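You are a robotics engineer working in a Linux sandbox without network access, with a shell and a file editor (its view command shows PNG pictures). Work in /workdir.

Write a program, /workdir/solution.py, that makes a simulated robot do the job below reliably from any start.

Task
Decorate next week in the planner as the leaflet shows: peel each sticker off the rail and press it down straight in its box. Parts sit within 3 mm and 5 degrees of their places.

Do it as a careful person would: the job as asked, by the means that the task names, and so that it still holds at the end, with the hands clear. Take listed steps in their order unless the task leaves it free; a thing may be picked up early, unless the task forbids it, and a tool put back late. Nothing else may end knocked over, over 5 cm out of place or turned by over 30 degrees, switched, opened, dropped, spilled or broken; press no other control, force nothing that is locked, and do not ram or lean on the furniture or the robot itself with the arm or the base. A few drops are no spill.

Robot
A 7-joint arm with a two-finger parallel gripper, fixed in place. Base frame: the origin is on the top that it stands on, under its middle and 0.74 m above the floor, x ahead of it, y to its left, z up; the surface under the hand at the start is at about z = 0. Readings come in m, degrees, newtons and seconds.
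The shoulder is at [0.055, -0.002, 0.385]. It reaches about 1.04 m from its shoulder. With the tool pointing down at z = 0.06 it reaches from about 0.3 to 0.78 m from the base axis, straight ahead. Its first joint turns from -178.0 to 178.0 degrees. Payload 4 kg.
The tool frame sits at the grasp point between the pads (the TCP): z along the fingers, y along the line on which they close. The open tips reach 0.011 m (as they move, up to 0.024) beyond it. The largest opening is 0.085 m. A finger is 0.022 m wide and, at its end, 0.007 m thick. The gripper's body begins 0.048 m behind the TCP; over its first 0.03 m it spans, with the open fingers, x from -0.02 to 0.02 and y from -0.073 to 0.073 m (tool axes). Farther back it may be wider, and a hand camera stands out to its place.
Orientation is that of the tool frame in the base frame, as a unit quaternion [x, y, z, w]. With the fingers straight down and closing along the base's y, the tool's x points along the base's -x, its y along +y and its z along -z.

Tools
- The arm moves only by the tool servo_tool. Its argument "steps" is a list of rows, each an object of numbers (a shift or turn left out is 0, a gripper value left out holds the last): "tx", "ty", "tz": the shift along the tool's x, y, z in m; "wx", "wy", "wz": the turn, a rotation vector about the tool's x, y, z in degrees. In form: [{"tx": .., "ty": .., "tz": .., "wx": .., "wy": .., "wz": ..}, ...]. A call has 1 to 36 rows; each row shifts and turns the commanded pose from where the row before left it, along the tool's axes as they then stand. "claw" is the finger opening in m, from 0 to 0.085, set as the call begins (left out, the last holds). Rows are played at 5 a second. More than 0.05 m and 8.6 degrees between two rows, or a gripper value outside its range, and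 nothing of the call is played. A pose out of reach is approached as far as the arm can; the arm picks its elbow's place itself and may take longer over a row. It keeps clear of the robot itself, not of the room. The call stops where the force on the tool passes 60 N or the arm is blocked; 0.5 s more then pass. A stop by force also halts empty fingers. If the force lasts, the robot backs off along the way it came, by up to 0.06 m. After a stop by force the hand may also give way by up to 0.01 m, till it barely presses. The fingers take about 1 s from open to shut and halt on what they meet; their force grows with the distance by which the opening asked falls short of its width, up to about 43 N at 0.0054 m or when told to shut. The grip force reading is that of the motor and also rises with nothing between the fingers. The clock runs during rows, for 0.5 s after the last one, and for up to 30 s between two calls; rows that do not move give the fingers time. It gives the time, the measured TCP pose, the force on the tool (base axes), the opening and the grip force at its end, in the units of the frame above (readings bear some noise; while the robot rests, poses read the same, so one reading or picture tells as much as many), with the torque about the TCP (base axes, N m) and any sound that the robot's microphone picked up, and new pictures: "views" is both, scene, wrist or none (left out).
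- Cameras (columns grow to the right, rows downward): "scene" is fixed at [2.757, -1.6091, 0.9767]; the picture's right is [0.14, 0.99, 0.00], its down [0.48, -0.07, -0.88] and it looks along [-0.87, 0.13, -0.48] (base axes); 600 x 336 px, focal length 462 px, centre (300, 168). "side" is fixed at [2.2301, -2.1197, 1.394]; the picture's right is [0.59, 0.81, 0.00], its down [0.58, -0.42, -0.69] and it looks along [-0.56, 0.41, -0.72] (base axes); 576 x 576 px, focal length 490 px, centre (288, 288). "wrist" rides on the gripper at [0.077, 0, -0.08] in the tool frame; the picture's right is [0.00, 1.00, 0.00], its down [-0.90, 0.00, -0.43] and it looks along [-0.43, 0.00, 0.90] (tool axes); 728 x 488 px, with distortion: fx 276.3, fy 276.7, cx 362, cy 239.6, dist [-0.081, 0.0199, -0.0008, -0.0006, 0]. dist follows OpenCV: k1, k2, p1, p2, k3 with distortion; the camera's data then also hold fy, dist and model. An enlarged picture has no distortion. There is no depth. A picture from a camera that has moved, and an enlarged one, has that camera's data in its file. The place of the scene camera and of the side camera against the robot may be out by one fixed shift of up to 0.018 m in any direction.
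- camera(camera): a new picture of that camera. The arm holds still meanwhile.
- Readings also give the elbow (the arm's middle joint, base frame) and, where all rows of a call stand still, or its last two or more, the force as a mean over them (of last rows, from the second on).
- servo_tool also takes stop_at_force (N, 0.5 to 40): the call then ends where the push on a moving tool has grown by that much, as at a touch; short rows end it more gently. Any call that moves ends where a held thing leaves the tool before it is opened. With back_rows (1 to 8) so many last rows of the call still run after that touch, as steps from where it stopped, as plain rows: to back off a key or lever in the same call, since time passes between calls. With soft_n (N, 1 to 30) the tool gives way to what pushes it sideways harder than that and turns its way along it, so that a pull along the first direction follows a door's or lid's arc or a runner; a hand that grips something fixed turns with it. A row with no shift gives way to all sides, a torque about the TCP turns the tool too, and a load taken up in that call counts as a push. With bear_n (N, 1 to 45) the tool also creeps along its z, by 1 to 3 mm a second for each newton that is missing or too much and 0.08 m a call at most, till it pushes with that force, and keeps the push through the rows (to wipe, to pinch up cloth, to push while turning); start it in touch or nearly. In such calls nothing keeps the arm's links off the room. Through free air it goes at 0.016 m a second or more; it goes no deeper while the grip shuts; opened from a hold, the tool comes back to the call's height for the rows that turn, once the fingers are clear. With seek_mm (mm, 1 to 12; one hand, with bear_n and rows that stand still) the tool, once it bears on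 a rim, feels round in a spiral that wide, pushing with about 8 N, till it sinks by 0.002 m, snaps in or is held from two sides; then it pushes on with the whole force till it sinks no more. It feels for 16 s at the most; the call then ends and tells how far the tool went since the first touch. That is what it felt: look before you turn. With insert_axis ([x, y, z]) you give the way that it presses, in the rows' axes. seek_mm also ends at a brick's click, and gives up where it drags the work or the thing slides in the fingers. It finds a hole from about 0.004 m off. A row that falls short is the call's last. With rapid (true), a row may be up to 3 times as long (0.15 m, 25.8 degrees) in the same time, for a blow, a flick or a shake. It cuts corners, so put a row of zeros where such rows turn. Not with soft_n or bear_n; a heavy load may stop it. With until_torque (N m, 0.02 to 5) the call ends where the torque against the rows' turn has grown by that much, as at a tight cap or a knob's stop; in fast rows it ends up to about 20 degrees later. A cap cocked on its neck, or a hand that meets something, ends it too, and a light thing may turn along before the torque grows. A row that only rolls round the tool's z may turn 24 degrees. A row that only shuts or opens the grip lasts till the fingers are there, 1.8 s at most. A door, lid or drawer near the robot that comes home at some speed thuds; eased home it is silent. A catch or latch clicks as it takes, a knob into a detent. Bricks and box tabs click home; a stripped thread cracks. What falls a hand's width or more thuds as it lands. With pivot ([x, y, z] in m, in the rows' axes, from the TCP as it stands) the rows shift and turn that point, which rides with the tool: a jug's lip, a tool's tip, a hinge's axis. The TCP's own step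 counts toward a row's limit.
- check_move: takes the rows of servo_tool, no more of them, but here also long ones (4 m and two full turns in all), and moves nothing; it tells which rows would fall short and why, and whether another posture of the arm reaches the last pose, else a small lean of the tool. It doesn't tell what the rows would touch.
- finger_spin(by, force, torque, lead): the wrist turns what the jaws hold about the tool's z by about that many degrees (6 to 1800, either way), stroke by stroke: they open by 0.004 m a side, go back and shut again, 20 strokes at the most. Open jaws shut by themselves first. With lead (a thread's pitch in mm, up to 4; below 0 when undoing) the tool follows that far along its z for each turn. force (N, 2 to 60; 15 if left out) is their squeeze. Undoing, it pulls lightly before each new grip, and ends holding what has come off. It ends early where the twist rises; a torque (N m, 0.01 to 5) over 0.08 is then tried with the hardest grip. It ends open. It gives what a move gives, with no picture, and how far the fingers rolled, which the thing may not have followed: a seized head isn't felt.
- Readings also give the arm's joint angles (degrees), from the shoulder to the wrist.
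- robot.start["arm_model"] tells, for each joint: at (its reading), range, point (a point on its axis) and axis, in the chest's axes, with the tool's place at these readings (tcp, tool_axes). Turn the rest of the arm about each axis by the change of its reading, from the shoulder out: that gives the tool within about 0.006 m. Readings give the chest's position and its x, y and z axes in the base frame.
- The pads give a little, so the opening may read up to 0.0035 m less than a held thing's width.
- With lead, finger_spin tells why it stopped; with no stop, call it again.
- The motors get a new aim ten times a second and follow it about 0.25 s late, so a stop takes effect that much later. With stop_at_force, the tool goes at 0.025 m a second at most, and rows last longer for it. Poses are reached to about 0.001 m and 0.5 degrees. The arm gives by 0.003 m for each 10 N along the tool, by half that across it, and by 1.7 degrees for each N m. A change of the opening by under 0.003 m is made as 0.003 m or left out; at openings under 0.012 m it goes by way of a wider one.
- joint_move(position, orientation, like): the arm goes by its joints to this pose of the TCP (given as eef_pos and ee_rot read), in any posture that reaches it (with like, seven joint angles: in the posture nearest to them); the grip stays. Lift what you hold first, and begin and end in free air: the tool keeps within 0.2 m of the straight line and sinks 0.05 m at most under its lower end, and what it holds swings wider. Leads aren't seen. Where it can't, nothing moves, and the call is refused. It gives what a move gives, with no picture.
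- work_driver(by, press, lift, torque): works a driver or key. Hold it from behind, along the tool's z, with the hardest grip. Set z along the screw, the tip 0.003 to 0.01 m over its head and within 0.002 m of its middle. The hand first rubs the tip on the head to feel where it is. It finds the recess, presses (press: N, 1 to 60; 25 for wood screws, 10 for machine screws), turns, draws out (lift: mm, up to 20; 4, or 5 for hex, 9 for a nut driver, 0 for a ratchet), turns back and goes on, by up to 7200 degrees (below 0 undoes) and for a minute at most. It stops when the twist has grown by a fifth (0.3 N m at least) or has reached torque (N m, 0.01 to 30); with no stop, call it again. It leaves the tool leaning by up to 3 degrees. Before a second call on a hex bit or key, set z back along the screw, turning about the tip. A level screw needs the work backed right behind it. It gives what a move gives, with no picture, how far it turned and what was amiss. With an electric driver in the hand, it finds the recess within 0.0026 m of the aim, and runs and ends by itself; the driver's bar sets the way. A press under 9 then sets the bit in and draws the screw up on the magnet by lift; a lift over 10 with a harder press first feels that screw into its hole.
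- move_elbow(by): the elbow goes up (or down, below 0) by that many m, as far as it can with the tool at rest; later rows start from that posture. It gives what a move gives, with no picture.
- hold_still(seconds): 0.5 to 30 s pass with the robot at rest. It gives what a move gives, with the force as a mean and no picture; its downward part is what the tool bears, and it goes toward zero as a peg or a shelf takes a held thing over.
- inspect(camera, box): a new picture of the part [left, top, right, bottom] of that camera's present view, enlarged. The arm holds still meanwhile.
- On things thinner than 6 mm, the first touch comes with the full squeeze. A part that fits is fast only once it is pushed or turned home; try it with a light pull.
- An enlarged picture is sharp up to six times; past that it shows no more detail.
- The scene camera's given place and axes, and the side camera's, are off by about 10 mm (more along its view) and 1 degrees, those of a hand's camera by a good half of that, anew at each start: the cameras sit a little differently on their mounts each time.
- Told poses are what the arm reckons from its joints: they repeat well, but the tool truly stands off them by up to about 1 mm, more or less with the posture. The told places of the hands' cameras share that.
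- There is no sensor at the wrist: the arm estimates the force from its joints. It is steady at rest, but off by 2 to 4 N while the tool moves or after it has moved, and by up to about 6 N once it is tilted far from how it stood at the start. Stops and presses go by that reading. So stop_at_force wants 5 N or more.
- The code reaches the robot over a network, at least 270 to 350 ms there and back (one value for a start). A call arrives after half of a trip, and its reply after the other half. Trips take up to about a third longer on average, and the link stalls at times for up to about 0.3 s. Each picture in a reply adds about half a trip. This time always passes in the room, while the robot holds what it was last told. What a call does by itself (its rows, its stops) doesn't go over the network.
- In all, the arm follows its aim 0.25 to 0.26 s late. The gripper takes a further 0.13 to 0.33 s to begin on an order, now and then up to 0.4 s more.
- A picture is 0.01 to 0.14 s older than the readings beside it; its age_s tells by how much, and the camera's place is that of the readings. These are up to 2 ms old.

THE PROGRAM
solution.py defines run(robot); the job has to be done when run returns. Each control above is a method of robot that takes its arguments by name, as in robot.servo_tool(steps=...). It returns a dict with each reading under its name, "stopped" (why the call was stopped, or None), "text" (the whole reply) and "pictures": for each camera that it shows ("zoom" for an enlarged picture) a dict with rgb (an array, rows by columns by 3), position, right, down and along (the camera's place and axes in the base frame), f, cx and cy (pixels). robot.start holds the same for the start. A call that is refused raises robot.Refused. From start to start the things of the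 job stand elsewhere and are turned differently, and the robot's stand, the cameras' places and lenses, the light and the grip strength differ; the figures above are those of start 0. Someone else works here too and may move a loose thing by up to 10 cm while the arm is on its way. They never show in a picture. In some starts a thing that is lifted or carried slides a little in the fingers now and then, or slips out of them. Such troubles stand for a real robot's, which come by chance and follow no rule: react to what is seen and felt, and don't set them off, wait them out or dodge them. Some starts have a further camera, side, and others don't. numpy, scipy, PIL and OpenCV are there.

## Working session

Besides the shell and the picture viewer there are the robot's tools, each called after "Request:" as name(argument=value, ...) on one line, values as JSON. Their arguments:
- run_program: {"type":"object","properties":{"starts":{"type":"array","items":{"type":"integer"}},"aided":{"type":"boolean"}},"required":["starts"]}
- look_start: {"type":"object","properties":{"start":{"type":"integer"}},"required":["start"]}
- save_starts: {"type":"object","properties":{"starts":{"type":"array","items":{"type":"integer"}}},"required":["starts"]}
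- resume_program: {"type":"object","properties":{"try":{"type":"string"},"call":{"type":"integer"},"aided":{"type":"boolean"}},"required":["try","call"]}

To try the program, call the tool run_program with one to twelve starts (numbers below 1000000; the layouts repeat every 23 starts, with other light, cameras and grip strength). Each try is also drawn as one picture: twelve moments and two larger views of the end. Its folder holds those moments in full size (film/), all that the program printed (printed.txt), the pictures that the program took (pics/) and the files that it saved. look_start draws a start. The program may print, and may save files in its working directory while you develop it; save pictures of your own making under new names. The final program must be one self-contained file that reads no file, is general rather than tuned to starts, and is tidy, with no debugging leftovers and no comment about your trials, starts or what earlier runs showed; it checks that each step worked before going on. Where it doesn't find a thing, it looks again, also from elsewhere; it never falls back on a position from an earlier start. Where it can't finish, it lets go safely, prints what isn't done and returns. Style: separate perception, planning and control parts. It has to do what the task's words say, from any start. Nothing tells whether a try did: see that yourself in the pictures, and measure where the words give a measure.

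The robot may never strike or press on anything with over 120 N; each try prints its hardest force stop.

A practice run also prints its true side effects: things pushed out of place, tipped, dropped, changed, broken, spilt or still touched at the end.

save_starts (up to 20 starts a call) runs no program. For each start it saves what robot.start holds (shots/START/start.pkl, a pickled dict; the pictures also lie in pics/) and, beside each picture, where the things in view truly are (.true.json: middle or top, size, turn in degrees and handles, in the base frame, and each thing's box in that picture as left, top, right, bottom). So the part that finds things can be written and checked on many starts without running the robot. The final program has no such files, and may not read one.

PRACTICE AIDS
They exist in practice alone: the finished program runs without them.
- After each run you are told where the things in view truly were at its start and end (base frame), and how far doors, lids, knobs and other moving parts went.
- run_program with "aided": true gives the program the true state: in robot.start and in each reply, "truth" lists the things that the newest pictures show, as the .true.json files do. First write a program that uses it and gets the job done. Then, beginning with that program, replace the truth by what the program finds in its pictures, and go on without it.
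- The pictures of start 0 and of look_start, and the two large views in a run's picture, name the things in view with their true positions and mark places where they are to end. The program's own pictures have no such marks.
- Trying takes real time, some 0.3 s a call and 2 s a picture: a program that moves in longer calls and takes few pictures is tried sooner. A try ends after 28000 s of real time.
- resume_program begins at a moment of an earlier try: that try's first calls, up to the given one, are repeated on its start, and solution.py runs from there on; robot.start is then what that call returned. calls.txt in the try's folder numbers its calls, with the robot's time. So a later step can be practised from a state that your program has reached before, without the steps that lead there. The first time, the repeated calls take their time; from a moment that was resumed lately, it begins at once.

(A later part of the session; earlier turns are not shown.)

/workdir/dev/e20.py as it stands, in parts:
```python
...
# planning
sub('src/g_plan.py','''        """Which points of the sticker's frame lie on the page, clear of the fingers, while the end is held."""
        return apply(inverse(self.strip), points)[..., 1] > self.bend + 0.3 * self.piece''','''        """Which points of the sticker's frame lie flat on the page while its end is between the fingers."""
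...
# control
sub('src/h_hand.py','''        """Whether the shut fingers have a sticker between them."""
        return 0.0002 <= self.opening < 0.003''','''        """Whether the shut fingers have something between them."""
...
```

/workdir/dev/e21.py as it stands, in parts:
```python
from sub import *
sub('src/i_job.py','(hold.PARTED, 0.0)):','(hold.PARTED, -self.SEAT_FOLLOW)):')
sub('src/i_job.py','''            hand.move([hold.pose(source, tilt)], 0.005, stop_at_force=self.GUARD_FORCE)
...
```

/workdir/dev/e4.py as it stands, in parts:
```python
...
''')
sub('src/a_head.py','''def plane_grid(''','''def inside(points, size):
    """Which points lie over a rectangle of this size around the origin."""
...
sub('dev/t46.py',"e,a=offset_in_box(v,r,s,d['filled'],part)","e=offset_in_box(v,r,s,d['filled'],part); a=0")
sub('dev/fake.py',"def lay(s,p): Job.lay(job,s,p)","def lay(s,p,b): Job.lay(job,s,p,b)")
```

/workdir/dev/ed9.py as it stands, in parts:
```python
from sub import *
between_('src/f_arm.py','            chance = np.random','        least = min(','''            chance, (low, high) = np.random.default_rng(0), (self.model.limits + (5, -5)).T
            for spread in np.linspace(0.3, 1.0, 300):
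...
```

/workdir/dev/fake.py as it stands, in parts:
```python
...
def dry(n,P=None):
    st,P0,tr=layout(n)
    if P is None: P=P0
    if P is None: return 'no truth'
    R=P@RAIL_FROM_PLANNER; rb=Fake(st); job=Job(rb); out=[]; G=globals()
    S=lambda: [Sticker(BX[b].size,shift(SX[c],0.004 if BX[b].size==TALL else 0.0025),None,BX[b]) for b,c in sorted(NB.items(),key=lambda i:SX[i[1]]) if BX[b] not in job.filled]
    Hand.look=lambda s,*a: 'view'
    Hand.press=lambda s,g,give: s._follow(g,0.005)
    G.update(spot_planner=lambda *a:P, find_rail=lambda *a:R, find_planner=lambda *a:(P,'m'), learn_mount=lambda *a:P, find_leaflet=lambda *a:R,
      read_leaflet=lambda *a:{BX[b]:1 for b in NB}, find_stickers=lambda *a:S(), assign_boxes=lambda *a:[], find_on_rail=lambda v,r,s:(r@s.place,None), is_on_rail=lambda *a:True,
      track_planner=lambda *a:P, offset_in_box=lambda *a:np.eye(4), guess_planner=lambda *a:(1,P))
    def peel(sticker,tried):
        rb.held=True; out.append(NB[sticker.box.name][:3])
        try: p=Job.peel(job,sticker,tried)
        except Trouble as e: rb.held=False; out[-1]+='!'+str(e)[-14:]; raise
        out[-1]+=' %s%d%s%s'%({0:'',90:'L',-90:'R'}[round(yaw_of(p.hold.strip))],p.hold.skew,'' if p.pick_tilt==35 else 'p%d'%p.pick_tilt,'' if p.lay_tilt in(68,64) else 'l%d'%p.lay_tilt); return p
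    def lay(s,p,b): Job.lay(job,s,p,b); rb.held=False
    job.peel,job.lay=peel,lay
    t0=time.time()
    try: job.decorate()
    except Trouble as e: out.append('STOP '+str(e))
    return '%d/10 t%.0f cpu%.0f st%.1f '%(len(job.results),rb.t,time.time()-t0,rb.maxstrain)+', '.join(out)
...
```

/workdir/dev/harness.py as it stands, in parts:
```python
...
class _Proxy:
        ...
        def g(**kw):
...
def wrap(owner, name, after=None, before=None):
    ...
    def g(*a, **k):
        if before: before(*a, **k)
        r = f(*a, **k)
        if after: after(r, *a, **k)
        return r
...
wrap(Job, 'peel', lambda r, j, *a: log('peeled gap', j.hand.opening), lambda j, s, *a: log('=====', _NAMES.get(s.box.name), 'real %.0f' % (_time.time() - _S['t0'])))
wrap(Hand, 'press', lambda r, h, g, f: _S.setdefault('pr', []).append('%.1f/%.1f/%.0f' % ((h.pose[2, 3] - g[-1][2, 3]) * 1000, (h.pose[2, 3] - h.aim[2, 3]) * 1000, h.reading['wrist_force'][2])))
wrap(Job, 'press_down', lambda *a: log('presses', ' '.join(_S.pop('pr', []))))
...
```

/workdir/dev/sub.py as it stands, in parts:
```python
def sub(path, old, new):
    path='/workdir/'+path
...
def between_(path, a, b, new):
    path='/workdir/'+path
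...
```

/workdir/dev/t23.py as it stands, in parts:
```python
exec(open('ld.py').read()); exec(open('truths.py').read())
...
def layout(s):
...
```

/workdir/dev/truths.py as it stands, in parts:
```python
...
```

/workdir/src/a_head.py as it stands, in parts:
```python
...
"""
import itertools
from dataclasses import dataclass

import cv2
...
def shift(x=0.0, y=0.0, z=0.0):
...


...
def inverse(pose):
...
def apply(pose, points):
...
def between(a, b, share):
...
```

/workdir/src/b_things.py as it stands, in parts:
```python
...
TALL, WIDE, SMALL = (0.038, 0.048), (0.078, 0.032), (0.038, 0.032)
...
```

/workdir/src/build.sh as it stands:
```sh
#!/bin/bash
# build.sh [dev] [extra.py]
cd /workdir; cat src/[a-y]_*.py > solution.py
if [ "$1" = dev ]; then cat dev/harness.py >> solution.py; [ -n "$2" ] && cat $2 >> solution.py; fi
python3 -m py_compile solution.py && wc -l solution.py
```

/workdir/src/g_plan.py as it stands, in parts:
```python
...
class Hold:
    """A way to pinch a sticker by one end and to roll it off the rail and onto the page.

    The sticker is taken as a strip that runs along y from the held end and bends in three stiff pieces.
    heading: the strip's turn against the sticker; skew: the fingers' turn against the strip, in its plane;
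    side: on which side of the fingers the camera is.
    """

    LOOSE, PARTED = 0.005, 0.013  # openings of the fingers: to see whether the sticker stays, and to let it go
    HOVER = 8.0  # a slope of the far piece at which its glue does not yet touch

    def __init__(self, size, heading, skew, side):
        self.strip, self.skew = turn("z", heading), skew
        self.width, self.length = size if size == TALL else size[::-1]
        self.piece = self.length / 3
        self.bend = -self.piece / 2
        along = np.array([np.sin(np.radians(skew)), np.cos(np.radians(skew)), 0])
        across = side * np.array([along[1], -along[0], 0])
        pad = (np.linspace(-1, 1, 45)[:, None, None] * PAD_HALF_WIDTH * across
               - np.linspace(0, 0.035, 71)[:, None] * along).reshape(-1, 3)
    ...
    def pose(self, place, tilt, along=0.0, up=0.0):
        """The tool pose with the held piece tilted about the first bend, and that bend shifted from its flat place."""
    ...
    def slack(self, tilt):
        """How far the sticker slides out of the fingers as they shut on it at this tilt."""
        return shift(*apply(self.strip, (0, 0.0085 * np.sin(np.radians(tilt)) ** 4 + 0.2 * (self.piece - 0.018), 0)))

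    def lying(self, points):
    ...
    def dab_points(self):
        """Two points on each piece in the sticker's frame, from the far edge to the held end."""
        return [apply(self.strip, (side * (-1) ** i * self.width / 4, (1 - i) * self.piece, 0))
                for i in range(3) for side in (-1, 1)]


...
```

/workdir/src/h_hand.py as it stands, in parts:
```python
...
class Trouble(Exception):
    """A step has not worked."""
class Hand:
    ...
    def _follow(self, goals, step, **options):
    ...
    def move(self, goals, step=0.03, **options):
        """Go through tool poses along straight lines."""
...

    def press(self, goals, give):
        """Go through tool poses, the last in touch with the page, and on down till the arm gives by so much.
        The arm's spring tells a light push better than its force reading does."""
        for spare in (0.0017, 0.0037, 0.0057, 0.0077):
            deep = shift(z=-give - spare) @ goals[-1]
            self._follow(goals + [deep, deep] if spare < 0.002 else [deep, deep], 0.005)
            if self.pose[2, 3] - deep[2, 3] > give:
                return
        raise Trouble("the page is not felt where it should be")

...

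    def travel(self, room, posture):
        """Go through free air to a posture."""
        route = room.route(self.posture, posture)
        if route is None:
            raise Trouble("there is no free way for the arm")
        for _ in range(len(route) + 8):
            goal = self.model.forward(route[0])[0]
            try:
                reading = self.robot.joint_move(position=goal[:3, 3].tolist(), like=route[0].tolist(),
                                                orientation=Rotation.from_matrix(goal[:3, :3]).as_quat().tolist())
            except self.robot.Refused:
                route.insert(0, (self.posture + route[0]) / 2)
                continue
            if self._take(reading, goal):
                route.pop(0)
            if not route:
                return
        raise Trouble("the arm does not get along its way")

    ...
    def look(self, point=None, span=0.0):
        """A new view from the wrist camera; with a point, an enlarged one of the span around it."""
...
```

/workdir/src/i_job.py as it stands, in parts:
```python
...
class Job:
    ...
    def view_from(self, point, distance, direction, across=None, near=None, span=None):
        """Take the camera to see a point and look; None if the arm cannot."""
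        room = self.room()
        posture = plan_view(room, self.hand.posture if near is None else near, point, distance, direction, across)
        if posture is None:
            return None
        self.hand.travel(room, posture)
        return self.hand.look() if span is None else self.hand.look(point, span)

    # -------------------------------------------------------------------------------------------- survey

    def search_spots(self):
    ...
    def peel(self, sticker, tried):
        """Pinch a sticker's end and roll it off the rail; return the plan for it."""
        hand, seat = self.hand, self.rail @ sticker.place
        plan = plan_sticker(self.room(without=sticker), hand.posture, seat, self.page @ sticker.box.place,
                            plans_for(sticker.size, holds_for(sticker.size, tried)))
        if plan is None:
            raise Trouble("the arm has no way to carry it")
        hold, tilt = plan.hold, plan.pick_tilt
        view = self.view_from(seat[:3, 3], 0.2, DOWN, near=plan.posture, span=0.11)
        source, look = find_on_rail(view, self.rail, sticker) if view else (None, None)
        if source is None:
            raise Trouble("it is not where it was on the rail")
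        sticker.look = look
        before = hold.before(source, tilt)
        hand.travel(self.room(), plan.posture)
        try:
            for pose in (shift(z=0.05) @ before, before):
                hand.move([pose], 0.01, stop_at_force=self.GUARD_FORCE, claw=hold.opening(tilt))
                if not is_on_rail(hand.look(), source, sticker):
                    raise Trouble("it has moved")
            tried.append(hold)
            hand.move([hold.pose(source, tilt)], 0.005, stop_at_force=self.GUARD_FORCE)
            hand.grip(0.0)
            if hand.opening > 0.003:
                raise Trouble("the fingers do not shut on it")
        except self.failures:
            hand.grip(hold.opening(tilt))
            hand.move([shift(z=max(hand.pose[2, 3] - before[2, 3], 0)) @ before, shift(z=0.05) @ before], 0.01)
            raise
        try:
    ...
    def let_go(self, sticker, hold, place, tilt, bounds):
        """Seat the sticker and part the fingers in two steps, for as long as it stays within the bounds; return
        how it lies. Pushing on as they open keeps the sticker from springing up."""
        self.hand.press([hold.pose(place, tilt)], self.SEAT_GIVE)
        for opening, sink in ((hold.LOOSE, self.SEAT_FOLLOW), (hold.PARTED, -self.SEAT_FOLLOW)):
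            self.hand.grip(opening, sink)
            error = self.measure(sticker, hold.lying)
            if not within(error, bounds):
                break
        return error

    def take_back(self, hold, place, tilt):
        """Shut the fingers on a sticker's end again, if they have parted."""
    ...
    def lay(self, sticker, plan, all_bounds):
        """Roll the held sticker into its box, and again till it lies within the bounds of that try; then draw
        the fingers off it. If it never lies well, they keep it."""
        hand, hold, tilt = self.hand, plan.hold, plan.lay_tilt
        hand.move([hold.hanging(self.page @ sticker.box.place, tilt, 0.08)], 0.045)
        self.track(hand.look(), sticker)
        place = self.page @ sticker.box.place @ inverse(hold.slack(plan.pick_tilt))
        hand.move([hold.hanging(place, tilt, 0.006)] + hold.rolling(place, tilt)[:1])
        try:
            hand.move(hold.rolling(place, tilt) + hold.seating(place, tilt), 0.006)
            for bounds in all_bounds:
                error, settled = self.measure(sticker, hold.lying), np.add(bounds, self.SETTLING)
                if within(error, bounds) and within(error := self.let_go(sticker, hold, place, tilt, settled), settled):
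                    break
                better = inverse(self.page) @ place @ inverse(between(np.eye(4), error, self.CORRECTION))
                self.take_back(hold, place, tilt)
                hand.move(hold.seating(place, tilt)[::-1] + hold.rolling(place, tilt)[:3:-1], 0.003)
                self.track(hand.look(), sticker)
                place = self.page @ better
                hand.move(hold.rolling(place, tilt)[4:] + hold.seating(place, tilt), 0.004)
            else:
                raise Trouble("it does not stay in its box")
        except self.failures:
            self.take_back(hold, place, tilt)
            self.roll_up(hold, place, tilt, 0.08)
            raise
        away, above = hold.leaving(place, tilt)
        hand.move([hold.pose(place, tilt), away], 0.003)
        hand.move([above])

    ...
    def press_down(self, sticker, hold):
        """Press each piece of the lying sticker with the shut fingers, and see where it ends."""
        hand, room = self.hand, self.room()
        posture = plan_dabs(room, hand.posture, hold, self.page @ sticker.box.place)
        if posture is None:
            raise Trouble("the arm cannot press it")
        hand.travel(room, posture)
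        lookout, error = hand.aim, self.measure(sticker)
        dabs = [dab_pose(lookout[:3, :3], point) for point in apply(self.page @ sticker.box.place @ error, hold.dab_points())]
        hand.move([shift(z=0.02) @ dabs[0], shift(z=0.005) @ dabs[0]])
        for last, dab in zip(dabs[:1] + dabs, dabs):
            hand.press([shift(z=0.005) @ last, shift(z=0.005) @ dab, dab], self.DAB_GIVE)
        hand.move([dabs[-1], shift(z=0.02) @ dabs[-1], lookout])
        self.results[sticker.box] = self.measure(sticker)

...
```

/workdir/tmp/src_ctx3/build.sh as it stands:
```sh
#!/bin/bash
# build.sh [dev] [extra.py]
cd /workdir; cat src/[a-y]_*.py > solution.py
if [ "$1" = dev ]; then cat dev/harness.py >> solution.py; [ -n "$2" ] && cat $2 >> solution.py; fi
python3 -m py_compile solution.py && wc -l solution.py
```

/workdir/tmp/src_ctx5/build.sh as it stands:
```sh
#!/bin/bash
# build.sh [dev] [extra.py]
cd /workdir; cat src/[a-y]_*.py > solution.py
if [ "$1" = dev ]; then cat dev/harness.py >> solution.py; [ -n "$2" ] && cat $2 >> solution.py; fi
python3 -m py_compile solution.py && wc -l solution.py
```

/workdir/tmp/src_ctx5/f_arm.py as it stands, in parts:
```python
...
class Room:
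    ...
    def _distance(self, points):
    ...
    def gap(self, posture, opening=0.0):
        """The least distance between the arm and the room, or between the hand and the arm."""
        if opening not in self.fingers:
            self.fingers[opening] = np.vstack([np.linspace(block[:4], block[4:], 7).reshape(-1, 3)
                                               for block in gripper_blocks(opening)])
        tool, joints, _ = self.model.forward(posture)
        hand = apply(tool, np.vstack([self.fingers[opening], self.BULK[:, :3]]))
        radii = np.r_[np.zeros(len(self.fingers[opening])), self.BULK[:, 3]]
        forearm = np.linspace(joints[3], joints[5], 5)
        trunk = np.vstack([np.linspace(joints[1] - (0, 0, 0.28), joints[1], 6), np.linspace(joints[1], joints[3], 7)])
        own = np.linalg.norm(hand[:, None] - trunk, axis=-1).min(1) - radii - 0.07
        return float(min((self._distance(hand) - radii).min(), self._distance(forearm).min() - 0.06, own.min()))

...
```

```bash
cd /workdir; cat dev/t63.py; python3 dev/t63.py 034; python3 dev/sm.py 034 all | grep -i "ora\|pur" | cut -c1-200 | head -30
```

```text
import glob,re,collections,numpy as np,sys
np.set_printoptions(precision=2,suppress=True,linewidth=170)
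rows=[]
for d in sorted(sum([glob.glob('/workdir/runs/%s*'%a) for a in sys.argv[1:]],[])):
    cur=None
    for l in open(d+'/log.txt'):
        if '=====' in l: cur=dict(run=d[14:],name=l.split()[3],ev=[]); rows.append(cur)
        if cur is None: continue
        m=re.search(r'plan (-?\d+)/(-?\d+) side (\S+) tilts (\d+)/(\d+)',l)
        if m: cur.update(h=int(m[1]),skew=int(m[2]),pick=int(m[4]),lay=int(m[5]))
        m=re.search(r'\] (seat\d+|lies) (\S+) \((\S+) (\S+) \S+ \| (\S+)\)',l)
        if m and float(m[2])>0:
            x,y=float(m[3]),float(m[4]); a=np.radians(cur['h']); cur['ev'].append((m[1],np.array([x*np.cos(a)+y*np.sin(a),-x*np.sin(a)+y*np.cos(a),float(m[5])])))
rows=[r for r in rows if r['ev']]
for wide in (0,1):
    R=[r for r in rows if bool(r['h'])==wide]
    F=np.array([r['ev'][0][1] for r in R]); print('wide',wide,len(R),'first',F.mean(0),F.std(0),np.median(F,0))
    if not wide:
        for lo,hi in ((0,10),(10,26),(26,46),(46,61)):
            q=np.array([r['ev'][0][1]*(np.sign(r['skew'] or 1),1,np.sign(r['skew'] or 1)) for r in R if lo<=abs(r['skew'])<hi]); print('   skew',lo,hi,len(q),q.mean(0),q.std(0))
    P=np.array([np.r_[a[1],b[1]] for r in R for a,b in zip(r['ev'],r['ev'][1:]) if a[0]=='seat0'==b[0]])
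    print('  reseat',len(P),'before',P[:,:3].mean(0),'after',P[:,3:].mean(0),P[:,3:].std(0),[np.polyfit(P[:,i],P[:,3+i],1) for i in (0,1)])
    D=[]
    for r in R:
        L=[e for t,e in r['ev'] if t=='lies']; S=[e for t,e in r['ev'] if t=='seat0']
        if L: D.append(np.r_[L[-1]-S[-1],L[-1]])
    D=np.array(D); print('  L-S',D[:,:3].mean(0),D[:,:3].std(0),'y pct',np.percentile(D[:,1],[0,5,50,95,100]),'L',D[:,3:].mean(0),D[:,3:].std(0),'dist',np.percentile(np.hypot(D[:,3],D[:,4]),[50,90,100]))
    print('  seats',collections.Counter(sum(t=='seat0' for t,e in r['ev']) for r in R))
wide 0 56 first [-0.01  0.88  0.01] [0.68 1.2  0.4 ] [0.  0.9 0. ]
   skew 0 10 15 [-0.27  0.07 -0.03] [0.45 0.74 0.4 ]
   skew 10 26 15 [0.09 0.96 0.24] [0.58 0.95 0.38]
   skew 26 46 16 [-0.18  1.17  0.12] [0.81 1.37 0.39]
   skew 46 61 10 [ 0.46  1.48 -0.08] [0.59 1.2  0.24]
  reseat 34 before [ 0.13  1.62 -0.01] after [ 0.43  0.82 -0.05] [0.57 0.82 0.48] [array([0.24, 0.4 ]), array([0.09, 0.67])]
  L-S [-0.04 -0.06  0.06] [0.44 0.61 0.53] y pct [-1.5  -0.7  -0.05  1.05  2.3 ] L [0.09 0.37 0.08] [0.58 0.85 0.45] dist [0.86 1.67 2.51]
  seats Counter({1: 31, 2: 15, 3: 8, 5: 1, 4: 1})
wide 1 13 first [-0.12 -0.03  0.25] [0.83 1.57 0.68] [ 0.  -0.5  0.4]
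  reseat 8 before [-0.32 -0.8  -0.05] after [0.2  0.1  0.45] [0.59 0.61 0.81] [array([-0.03,  0.19]), array([-0.06,  0.05])]
  L-S [-0.33 -0.2  -0.52] [0.56 0.42 0.65] y pct [-1.   -0.7  -0.2   0.44  0.8 ] L [-0.13 -0.04  0.09] [0.66 0.53 0.42] dist [0.82 1.25 1.28]
  seats Counter({2: 7, 1: 5, 3: 1})
   purple -90/-8-35/56 S3.5,-0.4,-0.4 S-1,0.3,0.8 o-0.3,0.5,0.4 o-0.3,0.2,1.2 L-0.2,0.5,0.4 L-0.2,0.5,0.4 TRUE-1.6,-0.3,0
   purple -90/-14-35/64 S-0.7,-0.3,0.4 o-0.7,-0.3,0.4 o-0.7,0.3,-0.4 L-0.7,0,0.4 L-0.5,-0.5,0 TRUE-0.3,-0.1,0
   orange -90/-8-35/64 S-1.3,1,0.4 S0.7,-0.8,1.6 o0.2,0.5,0.4 o0.2,1,-0.4 L0.2,1,0 L0.2,1,0 TRUE-0.2,0.9,0
   purple 90/8+35/64 S1.7,-1.3,-0.8 S-0.7,0.5,0.8 o-0.7,0,-0.4 o-0.7,0,-0.4 L-0.7,0.5,0.4 L-0.7,0.5,0.4 TRUE-0.2,-0.1,0
   orange 90/14+35/50 S0.5,0,1.6 o0.8,0.7,-0.4 o0.8,0.7,-0.4 L1,0.5,-0.4 L1,0.5,-0.4 TRUE0.8,0.9,-1
   purple -90/-14-35/56 S-1.7,0.3,-0.4 S0.2,-0.5,1.2 o0.2,-0.2,0.8 o0.2,0,0.4 L0.2,0,0.4 L0.2,0,0.4 TRUE-0.2,-0.1,0
   orange -90/-8-35/64 S1.5,1.7,-0.4 S0.7,0.5,0.8 o0.7,0.2,1.2 o0.7,0.2,1.2 L0.2,0.8,0.8 L0.2,0.8,0.8 TRUE0.8,0.9,1
   purple -90/-14-35/50 S0.8,-1.2,1.2 o-0.3,-0.5,0.4 o-0.3,-0.5,0.4 L-0.2,-0.5,0.4 L-0.2,-0.5,0.4 TRUE0,-0.6,0
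   orange -90/-8-35/64 S-2,0.2,0.4 S0.2,-0.7,-0.8 o0,-1,-0.4 o0,-0.7,-0.8 L-0.3,-0.7,-0.4 L-0.3,-0.7,-0.4 TRUE-0.2,-1.3,0
   purple 90/8+35/64 S1.2,1,0.4 S0,0.7,-0.4 o-0.3,0.5,-0.4 o-0.3,0.5,-0.4 L0,0.5,-0.8 L0,0.5,-0.8 TRUE-0.2,-0.1,-1
   orange 90/8+35/56 S-1.2,0.5,-0.4 o-5.8,1,0.4 S3.5,0.5,0.4 S0.7,-0.8,-0.4 o0.7,-0.8,-0.4 o0.5,-1,-0.4 L0.8,-1,0 L0.8,-1,0 TRUE0.8,-1.1,0
   purple -90/-14-26/56 S1.2,-0.2,0.8 o1,0.5,0.4 o1.2,0.5,0.4 L1,0.5,0.4 L1,0.8,0.4 TRUE0.8,0.9,0
   orange -90/-8-35/64 S0.5,0.7,0.4 o0.5,1,-0.4 o0.5,0.7,0.4 L0.2,1,0 L0.2,0.8,0 TRUE-0.3,0.9,0
```

```bash
cd /workdir/dev; cat > e90.py <<'EOF'
from sub import *
sub('src/a_head.py','import itertools\nfrom dataclasses','import itertools\nfrom contextlib import suppress\nfrom dataclasses')
sub('src/f_arm.py','''        forearm = np.linspace(joints[3], joints[5], 5)
''','''        links = np.vstack([np.linspace(joints[3], joints[1], 7)[1:5], np.linspace(joints[3], joints[5], 5)])
''')
sub('src/f_arm.py','self._distance(forearm).min() - 0.06','self._distance(links).min() - 0.06')
sub('src/g_plan.py','''        """How far the sticker slides out of the fingers as they shut on it at this tilt."""
        return shift(*apply(self.strip, (0, 0.0085 * np.sin(np.radians(tilt)) ** 4 + 0.2 * (self.piece - 0.018), 0)))
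''','''        """How far the sticker slides out of fingers that shut on it at this tilt and carry it to the page."""
        tilted, skewed = np.abs(np.sin(np.radians([tilt, self.skew])))
        return self.outward(0.0085 * tilted ** 4 + 0.0018 * skewed + 0.13 * (self.piece - TALL[1] / 3))

    def outward(self, distance):
        return shift(*apply(self.strip, (0, distance, 0)))
''')
sub('src/g_plan.py','''    HOVER = 8.0  # a slope of the far piece at which its glue does not yet touch
''','''    HOVER = 8.0  # a slope of the far piece at which its glue does not yet touch
    CREEP = 0.0005  # how far the sticker slides out of the fingers each time that it is lifted and seated again
''')
sub('src/g_plan.py','''        """Two points on each piece in the sticker's frame, from the far edge to the held end."""
        return [apply(self.strip, (side * (-1) ** i * self.width / 4, (1 - i) * self.piece, 0))
                for i in range(3) for side in (-1, 1)]
''','''        """In the sticker's frame: its middle, then two points on each piece from the far edge to the held end."""
        return apply(self.strip, [(0, 0, 0)] + [(side * (-1) ** i * self.width / 4, (1 - i) * self.piece, 0)
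                                                for i in range(3) for side in (-1, 1)])
''')
between_('src/h_hand.py','    def press(self','    def travel(self','''    def press(self, way, touch, give, step=0.005):
        """Go along a way of tool poses, then down past a pose in touch with the page till the arm gives by so much.
        The arm's spring tells a light push better than its force reading does."""
        for spare in (0.0017, 0.0037, 0.0057, 0.0077):
            deep = shift(z=-give - spare) @ touch
            self._follow(way + [deep, deep], step)
            if self.pose[2, 3] - deep[2, 3] > give:
                return
            way = []
        raise Trouble("the page is not felt where it should be")

    def rise(self, height):
        """Go straight up to a height, or as far toward it as the arm can."""
        climb = height - self.aim[2, 3]
        if climb > 0:
            with suppress(Trouble):
                self._follow([shift(z=climb) @ self.aim], 0.02)

''')
sub('src/i_job.py','''        self.hand.travel(room, posture)
        return self.hand.look() if span''','''        try:
            self.hand.travel(room, posture)
        except Trouble:
            return None
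        return self.hand.look() if span''')
sub('src/i_job.py','''        hold, tilt = plan.hold, plan.pick_tilt
        view''','''        hold, tilt = plan.hold, plan.pick_tilt
        tried.append(hold)
        view''')
sub('src/i_job.py','''            tried.append(hold)
            hand.move([hold.pose(source''','''            hand.move([hold.pose(source''')
sub('src/i_job.py','''        self.hand.press([hold.pose(place, tilt)], self.SEAT_GIVE)
''','''        seat = hold.pose(place, tilt)
        self.hand.press([seat], seat, self.SEAT_GIVE)
''')
sub('src/i_job.py','''                better = inverse(self.page) @ place @ inverse(between(np.eye(4), error, self.CORRECTION))
                self.take_back(hold, place, tilt)
''','''                better = inverse(self.page) @ place @ inverse(between(np.eye(4), error, self.CORRECTION)) @ hold.outward(-hold.CREEP)
                self.take_back(hold, place, tilt)
                if not hand.holds:
                    raise Trouble("it has left the fingers")
''')
between_('src/i_job.py','        hand.move([shift(z=0.02) @ dabs[0], shift','        hand.move([dabs[-1], shift','''        hand.move([shift(z=0.02) @ dabs[0], shift(z=0.005) @ dabs[0]])
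        hand.press([], dabs[0], self.DAB_GIVE, 0.013)  # briskly, so that it lies flat before its glue takes
        for last, dab in zip(dabs, dabs[1:]):
            hand.press([shift(z=0.005) @ last, shift(z=0.005) @ dab], dab, self.DAB_GIVE)
''')
sub('dev/harness.py',"wrap(Hand, 'press', lambda r, h, g, f: _S.setdefault('pr', []).append('%.1f/%.1f/%.0f' % ((h.pose[2, 3] - g[-1][2, 3]) * 1000,","wrap(Hand, 'press', lambda r, h, w, g, *f: _S.setdefault('pr', []).append('%.1f/%.1f/%.0f' % ((h.pose[2, 3] - g[2, 3]) * 1000,")
sub('dev/fake.py','Hand.press=lambda s,g,give: s._follow(g,0.005)','Hand.press=lambda s,w,g,*a: s._follow(w+[g],0.005)')
EOF
python3 e90.py; cd ..; src/build.sh; grep -n "def layout" -A12 dev/t23.py; ls shots; nproc
```

```text
1607 solution.py
4:def layout(s):
5-    tr=start_truth(s); st=pickle.load(open(f'../shots/{s}/start.pkl','rb'))
6-    P=planner_truth(tr)
7-    return st,P,tr
8-if __name__=='__main__':
9-  for s in range(23):
10-    st,P,tr=layout(s)
11-    if P is None: print(s,None); continue
12-    m=ArmModel(st)
13-    r=lambda b:'%.2f'%np.hypot(*(apply(P,(BX[b].x,BX[b].y,0))-m.shoulder)[:2])
14-    L=tr.get('layout leaflet')
15-    print(s,fmt(P),'shoulder',m.shoulder[:2].round(3),'in page',apply(inverse(P),m.shoulder)[:2].round(2),[r(b) for b in ('SAT-SUN strip','MON-TUE strip','SUN row 2','NOTES row 1')], L and (apply(inverse(P),L['centre'])[:2].round(2), round((L['yaw']-yaw_of(P)+180)%360-180)))
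0
1
10
11
12
13
14
15
16
17
18
19
2
20
21
22
23
3
393
4
5
6
7
8
9
2
```

```bash
cd /workdir/dev; (timeout 550 python3 fake.py 2 393 0 1 > ../tmp/f1.txt 2>&1 &) ; timeout 550 python3 fake.py 16 18 3 4 > ../tmp/f2.txt 2>&1; sleep 5; cat ../tmp/f1.txt ../tmp/f2.txt
```

```text
2 10/10 t596 cpu5 st1.0 blu -18p55, yel -25, gre 0, bla 0, tea -8, red 0, pin 15, bro 18, pur L8l86, ora R-44l72
393 10/10 t595 cpu5 st0.8 blu -21p55l76, yel -25, gre 0, bla 0, tea -8, red 0, pin 15, bro 15, pur L8l86, ora R-44l72
0 10/10 t621 cpu5 st0.5 blu 45, yel 0, gre 15, bla 15, tea 15, red 38, pin 45, bro 55, pur R-8l56, ora R-8
1 10/10 t585 cpu4 st0.1 blu -60, yel -50, gre -30, bla -15, tea -30, red -8, pin 0, bro -15, pur L8, ora L14l50
16 10/10 t592 cpu5 st0.7 blu -21p26, yel -25, gre 0, bla 0, tea -15, red 0, pin 8, bro 15, pur L8l86, ora R-44
18 10/10 t596 cpu5 st1.1 blu -21p55, yel -25, gre 0, bla 0, tea -8, red 0, pin 15, bro 15, pur L8l86, ora R-44l72
3 10/10 t582 cpu4 st0.5 blu -60, yel -50, gre -30, bla -15, tea -30, red -8, pin 0, bro -15, pur L8, ora L8
4 10/10 t597 cpu4 st0.9 blu 45, yel 0, gre 15, bla 18, tea 15, red 45, pin 50, bro 60p45, pur R-8l56, ora R-8
```

```bash
cd /workdir; echo "CAP = 1" > tmp/x1.py; src/build.sh dev tmp/x1.py
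```

```text
1706 solution.py
```

Request:
run_program(starts=[393,25,48,62,41,64], aided=true)

```text
start 393: the program ran to its end; ended at 162 s after 72 calls; force stops 0; side effects: none; picture: runs/042_start393/film.png
truly, at the start (base frame, m): blue dotted sticker middle [-0.006, 0.294, 0.079], turned 45.0 degrees; yellow sunflower sticker middle [0.038, 0.337, 0.079], turned 45.0 degrees; purple garland sticker middle [0.096, 0.394, 0.079], turned 45.0 degrees; green gingham sticker middle [0.152, 0.452, 0.079], turned 45.0 degrees; black night-flower sticker middle [0.196, 0.495, 0.079], turned 45.0 degrees; teal checklist sticker middle [0.239, 0.538, 0.079], turned 45.0 degrees; red pinstripe sticker middle [0.282, 0.582, 0.079], turned 45.0 degrees; orange striped sticker middle [0.34, 0.638, 0.079], turned 45.0 degrees; pink paw-print sticker middle [0.397, 0.696, 0.079], turned 45.0 degrees; brown leopard sticker middle [0.44, 0.74, 0.079], turned 45.0 degrees; layout leaflet middle [0.068, 0.656, 0.133], turned 44.0 degrees; sticker board middle [0.304, 0.431, 0.04], turned 45.0 degrees; open weekly planner middle [0.334, 0.402, 0.024], turned 45.0 degrees
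truly, at the end (base frame, m): blue dotted sticker middle [0.454, 0.459, 0.02], turned 45.0 degrees; yellow sunflower sticker middle [0.038, 0.337, 0.079], turned 45.0 degrees; purple garland sticker middle [0.096, 0.394, 0.079], turned 45.0 degrees; green gingham sticker middle [0.152, 0.452, 0.079], turned 45.0 degrees; black night-flower sticker middle [0.196, 0.495, 0.079], turned 45.0 degrees; teal checklist sticker middle [0.239, 0.538, 0.079], turned 45.0 degrees; red pinstripe sticker middle [0.282, 0.582, 0.079], turned 45.0 degrees; orange striped sticker middle [0.34, 0.638, 0.079], turned 45.0 degrees; pink paw-print sticker middle [0.397, 0.697, 0.079], turned 45.0 degrees; brown leopard sticker middle [0.44, 0.74, 0.079], turned 45.0 degrees; open weekly planner middle [0.334, 0.402, 0.024], turned 45.0 degrees; sticker board middle [0.304, 0.431, 0.04], turned 45.0 degrees; layout leaflet middle [0.068, 0.656, 0.133], turned 44.0 degrees
Stopped: time cap
Not done: NOTES row 1, MON row 2, TUE row 1, WED row 3, THU row 2, FRI row 1, SUN row 2, MON-TUE strip, SAT-SUN strip

start 25: the program ran to its end; ended at 92 s after 38 calls; force stops 0; side effects: none; picture: runs/042_start25/film.png
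truly, at the start (base frame, m): blue dotted sticker middle [-0.006, 0.294, 0.079], turned 45.0 degrees; yellow sunflower sticker middle [0.038, 0.337, 0.079], turned 45.0 degrees; purple garland sticker middle [0.096, 0.394, 0.079], turned 45.0 degrees; green gingham sticker middle [0.152, 0.452, 0.079], turned 45.0 degrees; black night-flower sticker middle [0.196, 0.495, 0.079], turned 45.0 degrees; teal checklist sticker middle [0.239, 0.538, 0.079], turned 45.0 degrees; red pinstripe sticker middle [0.282, 0.582, 0.079], turned 45.0 degrees; orange striped sticker middle [0.34, 0.638, 0.079], turned 45.0 degrees; pink paw-print sticker middle [0.397, 0.696, 0.079], turned 45.0 degrees; brown leopard sticker middle [0.44, 0.74, 0.079], turned 45.0 degrees; layout leaflet middle [0.068, 0.656, 0.133], turned 44.0 degrees
truly, at the end (base frame, m): blue dotted sticker middle [-0.006, 0.294, 0.079], turned 45.0 degrees; yellow sunflower sticker middle [0.038, 0.337, 0.079], turned 45.0 degrees; purple garland sticker middle [0.096, 0.394, 0.079], turned 45.0 degrees; green gingham sticker middle [0.152, 0.452, 0.079], turned 45.0 degrees; black night-flower sticker middle [0.196, 0.495, 0.079], turned 45.0 degrees; teal checklist sticker middle [0.239, 0.538, 0.079], turned 45.0 degrees; red pinstripe sticker middle [0.282, 0.582, 0.079], turned 45.0 degrees; orange striped sticker middle [0.34, 0.638, 0.079], turned 45.0 degrees; pink paw-print sticker middle [0.397, 0.696, 0.079], turned 45.0 degrees; brown leopard sticker middle [0.44, 0.74, 0.079], turned 45.0 degrees; layout leaflet middle [0.068, 0.656, 0.133], turned 44.0 degrees; sticker board middle [0.304, 0.431, 0.04], turned 45.0 degrees
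Stopped: the planner and the rail are not found
Not done: no sticker is placed.

start 48: the program ran to its end; ended at 180 s after 82 calls; force stops 0; side effects: none; picture: runs/042_start48/film.png
truly, at the start (base frame, m): blue dotted sticker middle [-0.006, 0.294, 0.079], turned 45.0 degrees; yellow sunflower sticker middle [0.038, 0.337, 0.079], turned 45.0 degrees; purple garland sticker middle [0.096, 0.394, 0.079], turned 45.0 degrees; green gingham sticker middle [0.152, 0.452, 0.079], turned 45.0 degrees; black night-flower sticker middle [0.196, 0.495, 0.079], turned 45.0 degrees; teal checklist sticker middle [0.239, 0.538, 0.079], turned 45.0 degrees; red pinstripe sticker middle [0.282, 0.582, 0.079], turned 45.0 degrees; orange striped sticker middle [0.34, 0.638, 0.079], turned 45.0 degrees; pink paw-print sticker middle [0.397, 0.696, 0.079], turned 45.0 degrees; brown leopard sticker middle [0.44, 0.74, 0.079], turned 45.0 degrees; layout leaflet middle [0.068, 0.656, 0.133], turned 44.0 degrees; sticker board middle [0.304, 0.431, 0.04], turned 45.0 degrees; open weekly planner middle [0.334, 0.402, 0.024], turned 45.0 degrees
truly, at the end (base frame, m): blue dotted sticker middle [0.452, 0.46, 0.02], turned 45.0 degrees; yellow sunflower sticker middle [0.038, 0.337, 0.079], turned 45.0 degrees; purple garland sticker middle [0.096, 0.394, 0.079], turned 45.0 degrees; green gingham sticker middle [0.152, 0.452, 0.079], turned 45.0 degrees; black night-flower sticker middle [0.196, 0.495, 0.079], turned 45.0 degrees; teal checklist sticker middle [0.239, 0.538, 0.079], turned 45.0 degrees; red pinstripe sticker middle [0.282, 0.582, 0.079], turned 45.0 degrees; orange striped sticker middle [0.34, 0.638, 0.079], turned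 45.0 degrees; pink paw-print sticker middle [0.397, 0.697, 0.079], turned 45.0 degrees; brown leopard sticker middle [0.44, 0.74, 0.079], turned 45.0 degrees; open weekly planner middle [0.334, 0.402, 0.024], turned 45.0 degrees; sticker board middle [0.304, 0.431, 0.04], turned 45.0 degrees; layout leaflet middle [0.068, 0.656, 0.133], turned 44.0 degrees
Stopped: time cap
Not done: NOTES row 1, MON row 2, TUE row 1, WED row 3, THU row 2, FRI row 1, SUN row 2, MON-TUE strip, SAT-SUN strip

start 62: the program ran to its end; ended at 183 s after 73 calls; force stops 0; side effects: none; picture: runs/042_start62/film.png
truly, at the start (base frame, m): blue dotted sticker middle [0.204, 0.212, 0.079], turned 0.0 degrees; yellow sunflower sticker middle [0.265, 0.212, 0.079], turned 0.0 degrees; purple garland sticker middle [0.346, 0.21, 0.079], turned 0.0 degrees; green gingham sticker middle [0.428, 0.212, 0.079], turned 0.0 degrees; black night-flower sticker middle [0.489, 0.212, 0.079], turned 0.0 degrees; teal checklist sticker middle [0.55, 0.212, 0.079], turned 0.0 degrees; red pinstripe sticker middle [0.611, 0.212, 0.079], turned 0.0 degrees; orange striped sticker middle [0.692, 0.21, 0.079], turned 0.0 degrees; pink paw-print sticker middle [0.773, 0.212, 0.079], turned 0.0 degrees; brown leopard sticker middle [0.834, 0.212, 0.079], turned 0.0 degrees; layout leaflet middle [0.4, 0.465, 0.133], turned -12.0 degrees; sticker board middle [0.52, 0.09, 0.04], turned 0.0 degrees; open weekly planner middle [0.52, 0.048, 0.024], turned 0.0 degrees
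truly, at the end (base frame, m): blue dotted sticker middle [0.645, 0.003, 0.02], turned -1.0 degrees; yellow sunflower sticker middle [0.265, 0.212, 0.079], turned 0.0 degrees; purple garland sticker middle [0.346, 0.21, 0.079], turned 0.0 degrees; green gingham sticker middle [0.428, 0.212, 0.079], turned 0.0 degrees; black night-flower sticker middle [0.489, 0.212, 0.079], turned 0.0 degrees; teal checklist sticker middle [0.55, 0.212, 0.079], turned 0.0 degrees; red pinstripe sticker middle [0.611, 0.212, 0.079], turned 0.0 degrees; orange striped sticker middle [0.692, 0.21, 0.079], turned 0.0 degrees; pink paw-print sticker middle [0.773, 0.212, 0.079], turned 0.0 degrees; brown leopard sticker middle [0.834, 0.212, 0.079], turned 0.0 degrees; open weekly planner middle [0.52, 0.048, 0.024], turned 0.0 degrees; sticker board middle [0.52, 0.09, 0.04], turned 0.0 degrees
Stopped: time cap
Not done: NOTES row 1, MON row 2, TUE row 1, WED row 3, THU row 2, FRI row 1, SUN row 2, MON-TUE strip, SAT-SUN strip

start 41: the program ran to its end; ended at 169 s after 76 calls; force stops 0; side effects: none; picture: runs/042_start41/film.png
truly, at the start (base frame, m): blue dotted sticker middle [-0.006, 0.294, 0.079], turned 45.0 degrees; yellow sunflower sticker middle [0.038, 0.337, 0.079], turned 45.0 degrees; purple garland sticker middle [0.096, 0.394, 0.079], turned 45.0 degrees; green gingham sticker middle [0.152, 0.452, 0.079], turned 45.0 degrees; black night-flower sticker middle [0.196, 0.495, 0.079], turned 45.0 degrees; teal checklist sticker middle [0.239, 0.538, 0.079], turned 45.0 degrees; red pinstripe sticker middle [0.282, 0.582, 0.079], turned 45.0 degrees; orange striped sticker middle [0.34, 0.638, 0.079], turned 45.0 degrees; pink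 paw-print sticker middle [0.397, 0.696, 0.079], turned 45.0 degrees; brown leopard sticker middle [0.44, 0.74, 0.079], turned 45.0 degrees; layout leaflet middle [0.105, 0.652, 0.133], turned 48.0 degrees; sticker board middle [0.304, 0.431, 0.04], turned 45.0 degrees; open weekly planner middle [0.334, 0.402, 0.024], turned 45.0 degrees
truly, at the end (base frame, m): blue dotted sticker middle [0.452, 0.458, 0.02], turned 45.0 degrees; yellow sunflower sticker middle [0.038, 0.337, 0.079], turned 45.0 degrees; purple garland sticker middle [0.096, 0.394, 0.079], turned 45.0 degrees; green gingham sticker middle [0.152, 0.452, 0.079], turned 45.0 degrees; black night-flower sticker middle [0.196, 0.495, 0.079], turned 45.0 degrees; teal checklist sticker middle [0.239, 0.538, 0.079], turned 45.0 degrees; red pinstripe sticker middle [0.282, 0.582, 0.079], turned 45.0 degrees; orange striped sticker middle [0.34, 0.638, 0.079], turned 45.0 degrees; pink paw-print sticker middle [0.397, 0.697, 0.079], turned 45.0 degrees; brown leopard sticker middle [0.44, 0.74, 0.079], turned 45.0 degrees; open weekly planner middle [0.334, 0.402, 0.024], turned 45.0 degrees; sticker board middle [0.304, 0.431, 0.04], turned 45.0 degrees; layout leaflet middle [0.105, 0.652, 0.133], turned 48.0 degrees
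Stopped: time cap
Not done: NOTES row 1, MON row 2, TUE row 1, WED row 3, THU row 2, FRI row 1, SUN row 2, MON-TUE strip, SAT-SUN strip

start 64: the program ran to its end; ended at 233 s after 107 calls; force stops 0; side effects: none; picture: runs/042_start64/film.png
truly, at the start (base frame, m): yellow sunflower sticker middle [0.038, 0.337, 0.079], turned 45.0 degrees; purple garland sticker middle [0.096, 0.394, 0.079], turned 45.0 degrees; green gingham sticker middle [0.152, 0.452, 0.079], turned 45.0 degrees; black night-flower sticker middle [0.196, 0.495, 0.079], turned 45.0 degrees; teal checklist sticker middle [0.239, 0.538, 0.079], turned 45.0 degrees; red pinstripe sticker middle [0.282, 0.581, 0.079], turned 45.0 degrees; orange striped sticker middle [0.34, 0.638, 0.079], turned 45.0 degrees; pink paw-print sticker middle [0.397, 0.696, 0.079], turned 45.0 degrees; brown leopard sticker middle [0.44, 0.74, 0.079], turned 45.0 degrees; open weekly planner middle [0.334, 0.402, 0.024], turned 45.0 degrees; sticker board middle [0.304, 0.431, 0.04], turned 45.0 degrees; layout leaflet middle [0.105, 0.652, 0.133], turned 48.0 degrees
truly, at the end (base frame, m): blue dotted sticker middle [0.453, 0.458, 0.02], turned 45.0 degrees; yellow sunflower sticker middle [0.038, 0.337, 0.079], turned 45.0 degrees; purple garland sticker middle [0.096, 0.394, 0.079], turned 45.0 degrees; green gingham sticker middle [0.153, 0.452, 0.079], turned 45.0 degrees; black night-flower sticker middle [0.196, 0.495, 0.079], turned 45.0 degrees; teal checklist sticker middle [0.239, 0.538, 0.079], turned 45.0 degrees; red pinstripe sticker middle [0.282, 0.582, 0.079], turned 45.0 degrees; orange striped sticker middle [0.34, 0.638, 0.079], turned 45.0 degrees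; pink paw-print sticker middle [0.397, 0.696, 0.079], turned 45.0 degrees; brown leopard sticker middle [0.44, 0.74, 0.079], turned 45.0 degrees; open weekly planner middle [0.334, 0.402, 0.024], turned 45.0 degrees; sticker board middle [0.304, 0.431, 0.04], turned 45.0 degrees; layout leaflet middle [0.105, 0.652, 0.133], turned 48.0 degrees
Stopped: time cap
Not done: NOTES row 1, MON row 2, TUE row 1, WED row 3, THU row 2, FRI row 1, SUN row 2, MON-TUE strip, SAT-SUN strip
```

```bash
cd /workdir; cut -c1-220 runs/042_start25/log.txt | head -70; head -40 runs/042_start25/mycalls.txt | cut -c1-200
```

```text
[0 0s] guess 0.80 (363.3 435.3 20.0 | 42.0)
[0 0s] guess 0.62 (345.7 388.0 20.0 | 48.0)
[0 0s] guess 0.87 (300.0 362.1 20.0 | 42.0)
[3 5s] guess 0.89 (314.3 413.8 20.0 | 48.0)
[3 5s]  planner (321.6 403.0 27.4 | 45.0) 145
[3 5s] spot (321.6 403.0 27.4 | 45.0) true (334.0 402.0 20.0 | 45.0)
[3 5s] rail at None 0.07
[5 9s] rail at None 0.54
[7 12s] guess 0.89 (318.9 412.1 20.0 | 48.0)
[7 12s]  planner (321.4 402.8 28.0 | 45.0) 148
[7 12s] spot (321.4 402.8 28.0 | 45.0) true (334.0 402.0 20.0 | 45.0)
[7 12s] rail at None 0.17
[9 16s] rail at None 0.54
[11 20s] guess 0.90 (322.3 407.6 20.0 | 48.0)
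[11 20s]  planner (323.8 404.1 31.2 | 45.0) 144
[11 20s] spot (323.8 404.1 31.2 | 45.0) true (334.0 402.0 20.0 | 45.0)
[11 20s] rail at None -1.00
[13 24s] rail at None 0.57
[15 30s] guess 0.69 (349.8 405.8 20.0 | 54.0)
[15 30s]  planner (340.2 407.2 32.4 | 45.2) 134
[15 30s] spot (340.2 407.2 32.4 | 45.2) true (334.0 402.0 20.0 | 45.0)
[15 30s] rail at None 0.22
[18 36s] rail at None 0.55
[22 46s] guess 0.48 (396.4 -359.8 20.0 | 138.0)
[22 46s]  planner None None
[22 46s] spot None true (334.0 402.0 20.0 | 45.0)
[25 54s] guess 0.85 (339.3 405.3 20.0 | 42.0)
[25 54s]  planner (337.0 412.4 28.3 | 44.9) 141
[25 54s] spot (337.0 412.4 28.3 | 44.9) true (334.0 402.0 20.0 | 45.0)
[25 54s] rail at None 0.44
[27 60s] rail at None 0.52
[31 71s] guess 0.41 (484.1 -607.2 20.0 | 144.0)
[31 71s]  planner None None
[31 71s] spot None true (334.0 402.0 20.0 | 45.0)
[35 83s] guess 0.87 (328.3 416.9 20.0 | 48.0)
[35 83s]  planner (328.5 412.2 24.7 | 44.9) 142
[35 83s] spot (328.5 412.2 24.7 | 44.9) true (334.0 402.0 20.0 | 45.0)
[35 83s] rail at None -1.00
[37 89s] rail at None 0.55
[37 89s] TROUBLE the planner and the rail are not found
[38 92s] end real 122
1 servo_tool 7 sim 2.5 at 0.6 took 2.4 cpu 0.8 [-0.1128, 0.4631, 0.4202] [0.2, -2.4, 2.9] 0.0852 
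2 joint_move 0 sim 5.4 at 3.1 took 3.0 cpu 0.9 [0.3059, 0.3566, 0.4352] [0.7, -1.3, 2.1] 0.0852 
3 camera 0 sim 5.4 at 6.1 took 3.2 cpu 0.9 None None None 
4 joint_move 0 sim 9.3 at 10.5 took 2.8 cpu 2.1 [0.2189, 0.5077, 0.4444] [0.1, -1.6, 2.8] 0.0852 
5 camera 0 sim 9.3 at 13.3 took 1.6 cpu 2.1 None None None 
6 joint_move 0 sim 12.3 at 15.5 took 2.6 cpu 2.7 [0.3511, 0.383, 0.4347] [0.2, 0.1, 2.6] 0.0852 
7 camera 0 sim 12.3 at 18.0 took 2.1 cpu 2.7 None None None 
8 joint_move 0 sim 16.2 at 21.4 took 3.0 cpu 3.9 [0.2192, 0.5074, 0.4447] [1.0, -2.1, 0.9] 0.0852 
9 camera 0 sim 16.2 at 24.3 took 1.5 cpu 3.9 None None None 
10 joint_move 0 sim 19.9 at 26.5 took 3.4 cpu 4.5 [0.4612, 0.3759, 0.4193] [0.8, -1.8, 0.2] 0.0852 
11 camera 0 sim 19.9 at 29.9 took 2.3 cpu 4.5 None None None 
12 joint_move 0 sim 23.6 at 33.4 took 3.2 cpu 5.8 [0.3008, 0.4592, 0.4284] [2.9, -3.2, 0.7] 0.0852 
13 camera 0 sim 23.6 at 36.6 took 1.6 cpu 5.8 None None None 
14 joint_move 0 sim 29.5 at 38.9 took 5.2 cpu 6.4 [0.3861, -0.0, 0.4188] [-0.6, 0.2, 3.6] 0.0852 
15 camera 0 sim 29.5 at 44.1 took 2.2 cpu 6.4 None None None 
16 joint_move 0 sim 33.5 at 47.1 took 3.3 cpu 7.2 [0.4205, 0.2578, 0.4536] [-1.3, -3.3, 2.2] 0.0852 
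17 joint_move 0 sim 36.3 at 50.4 took 2.4 cpu 7.2 [0.2377, 0.5111, 0.4437] [0.9, -0.5, 0.6] 0.0852 
18 camera 0 sim 36.3 at 52.8 took 2.0 cpu 7.2 None None None 
19 joint_move 0 sim 40.4 at 55.5 took 3.4 cpu 7.9 [0.5037, 0.2599, 0.4431] [2.2, 0.2, 2.4] 0.0852 
20 joint_move 0 sim 43.3 at 58.8 took 2.8 cpu 7.9 [0.5366, -0.0845, 0.4402] [0.2, -0.4, 2.9] 0.0852 
21 joint_move 0 sim 46.1 at 61.7 took 3.3 cpu 7.9 [0.3478, -0.3494, 0.4354] [-0.2, -2.0, 1.6] 0.0852 
22 camera 0 sim 46.1 at 64.9 took 2.4 cpu 7.9 None None None 
23 joint_move 0 sim 50.5 at 68.0 took 3.7 cpu 8.5 [0.5126, -0.0001, 0.4357] [-0.5, -0.5, 1.5] 0.0852 
24 joint_move 0 sim 53.6 at 71.6 took 3.3 cpu 8.5 [0.3482, 0.3493, 0.4346] [2.9, -1.0, 2.7] 0.0852 
25 camera 0 sim 53.6 at 74.9 took 1.8 cpu 8.5 None None None 
26 joint_move 0 sim 60.4 at 78.0 took 5.3 cpu 9.8 [0.2349, 0.5165, 0.4445] [0.6, -2.1, -0.2] 0.0852 
27 camera 0 sim 60.4 at 83.3 took 2.0 cpu 9.8 None None None 
28 joint_move 0 sim 64.8 at 86.2 took 3.6 cpu 10.5 [0.5531, 0.1812, 0.4428] [1.3, 0.2, 2.2] 0.0852 
29 joint_move 0 sim 68.0 at 89.7 took 2.8 cpu 10.5 [0.4925, -0.2587, 0.4398] [1.6, -0.1, 1.3] 0.0852 
30 joint_move 0 sim 71.3 at 92.5 took 3.5 cpu 10.5 [0.1421, -0.4723, 0.4339] [22.3, 7.6, -3.6] 0.0836 
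31 camera 0 sim 71.3 at 96.0 took 1.7 cpu 10.5 None None None 
32 joint_move 0 sim 75.9 at 98.3 took 4.1 cpu 11.1 [0.4913, -0.2108, 0.4344] [1.0, -1.4, 1.9] 0.0852 
33 joint_move 0 sim 79.2 at 102.4 took 3.7 cpu 11.1 [0.4841, 0.2248, 0.4344] [1.8, -2.3, 0.4] 0.0852 
34 joint_move 0 sim 82.7 at 106.1 took 3.0 cpu 11.1 [0.1284, 0.4755, 0.435] [3.2, -1.4, 2.8] 0.0852 
35 camera 0 sim 82.7 at 109.1 took 2.0 cpu 11.1 None None None 
36 joint_move 0 sim 89.0 at 112.3 took 4.4 cpu 12.4 [0.2269, 0.5164, 0.4446] [0.3, -0.6, 0.0] 0.0852 
37 camera 0 sim 89.0 at 116.6 took 2.1 cpu 12.4 None None None 
38 servo_tool 3 sim 92.2 at 119.3 took 2.4 cpu 13.0 [0.2267, 0.5163, 0.4448] [0.3, -0.6, -0.2] 0.0404 
```

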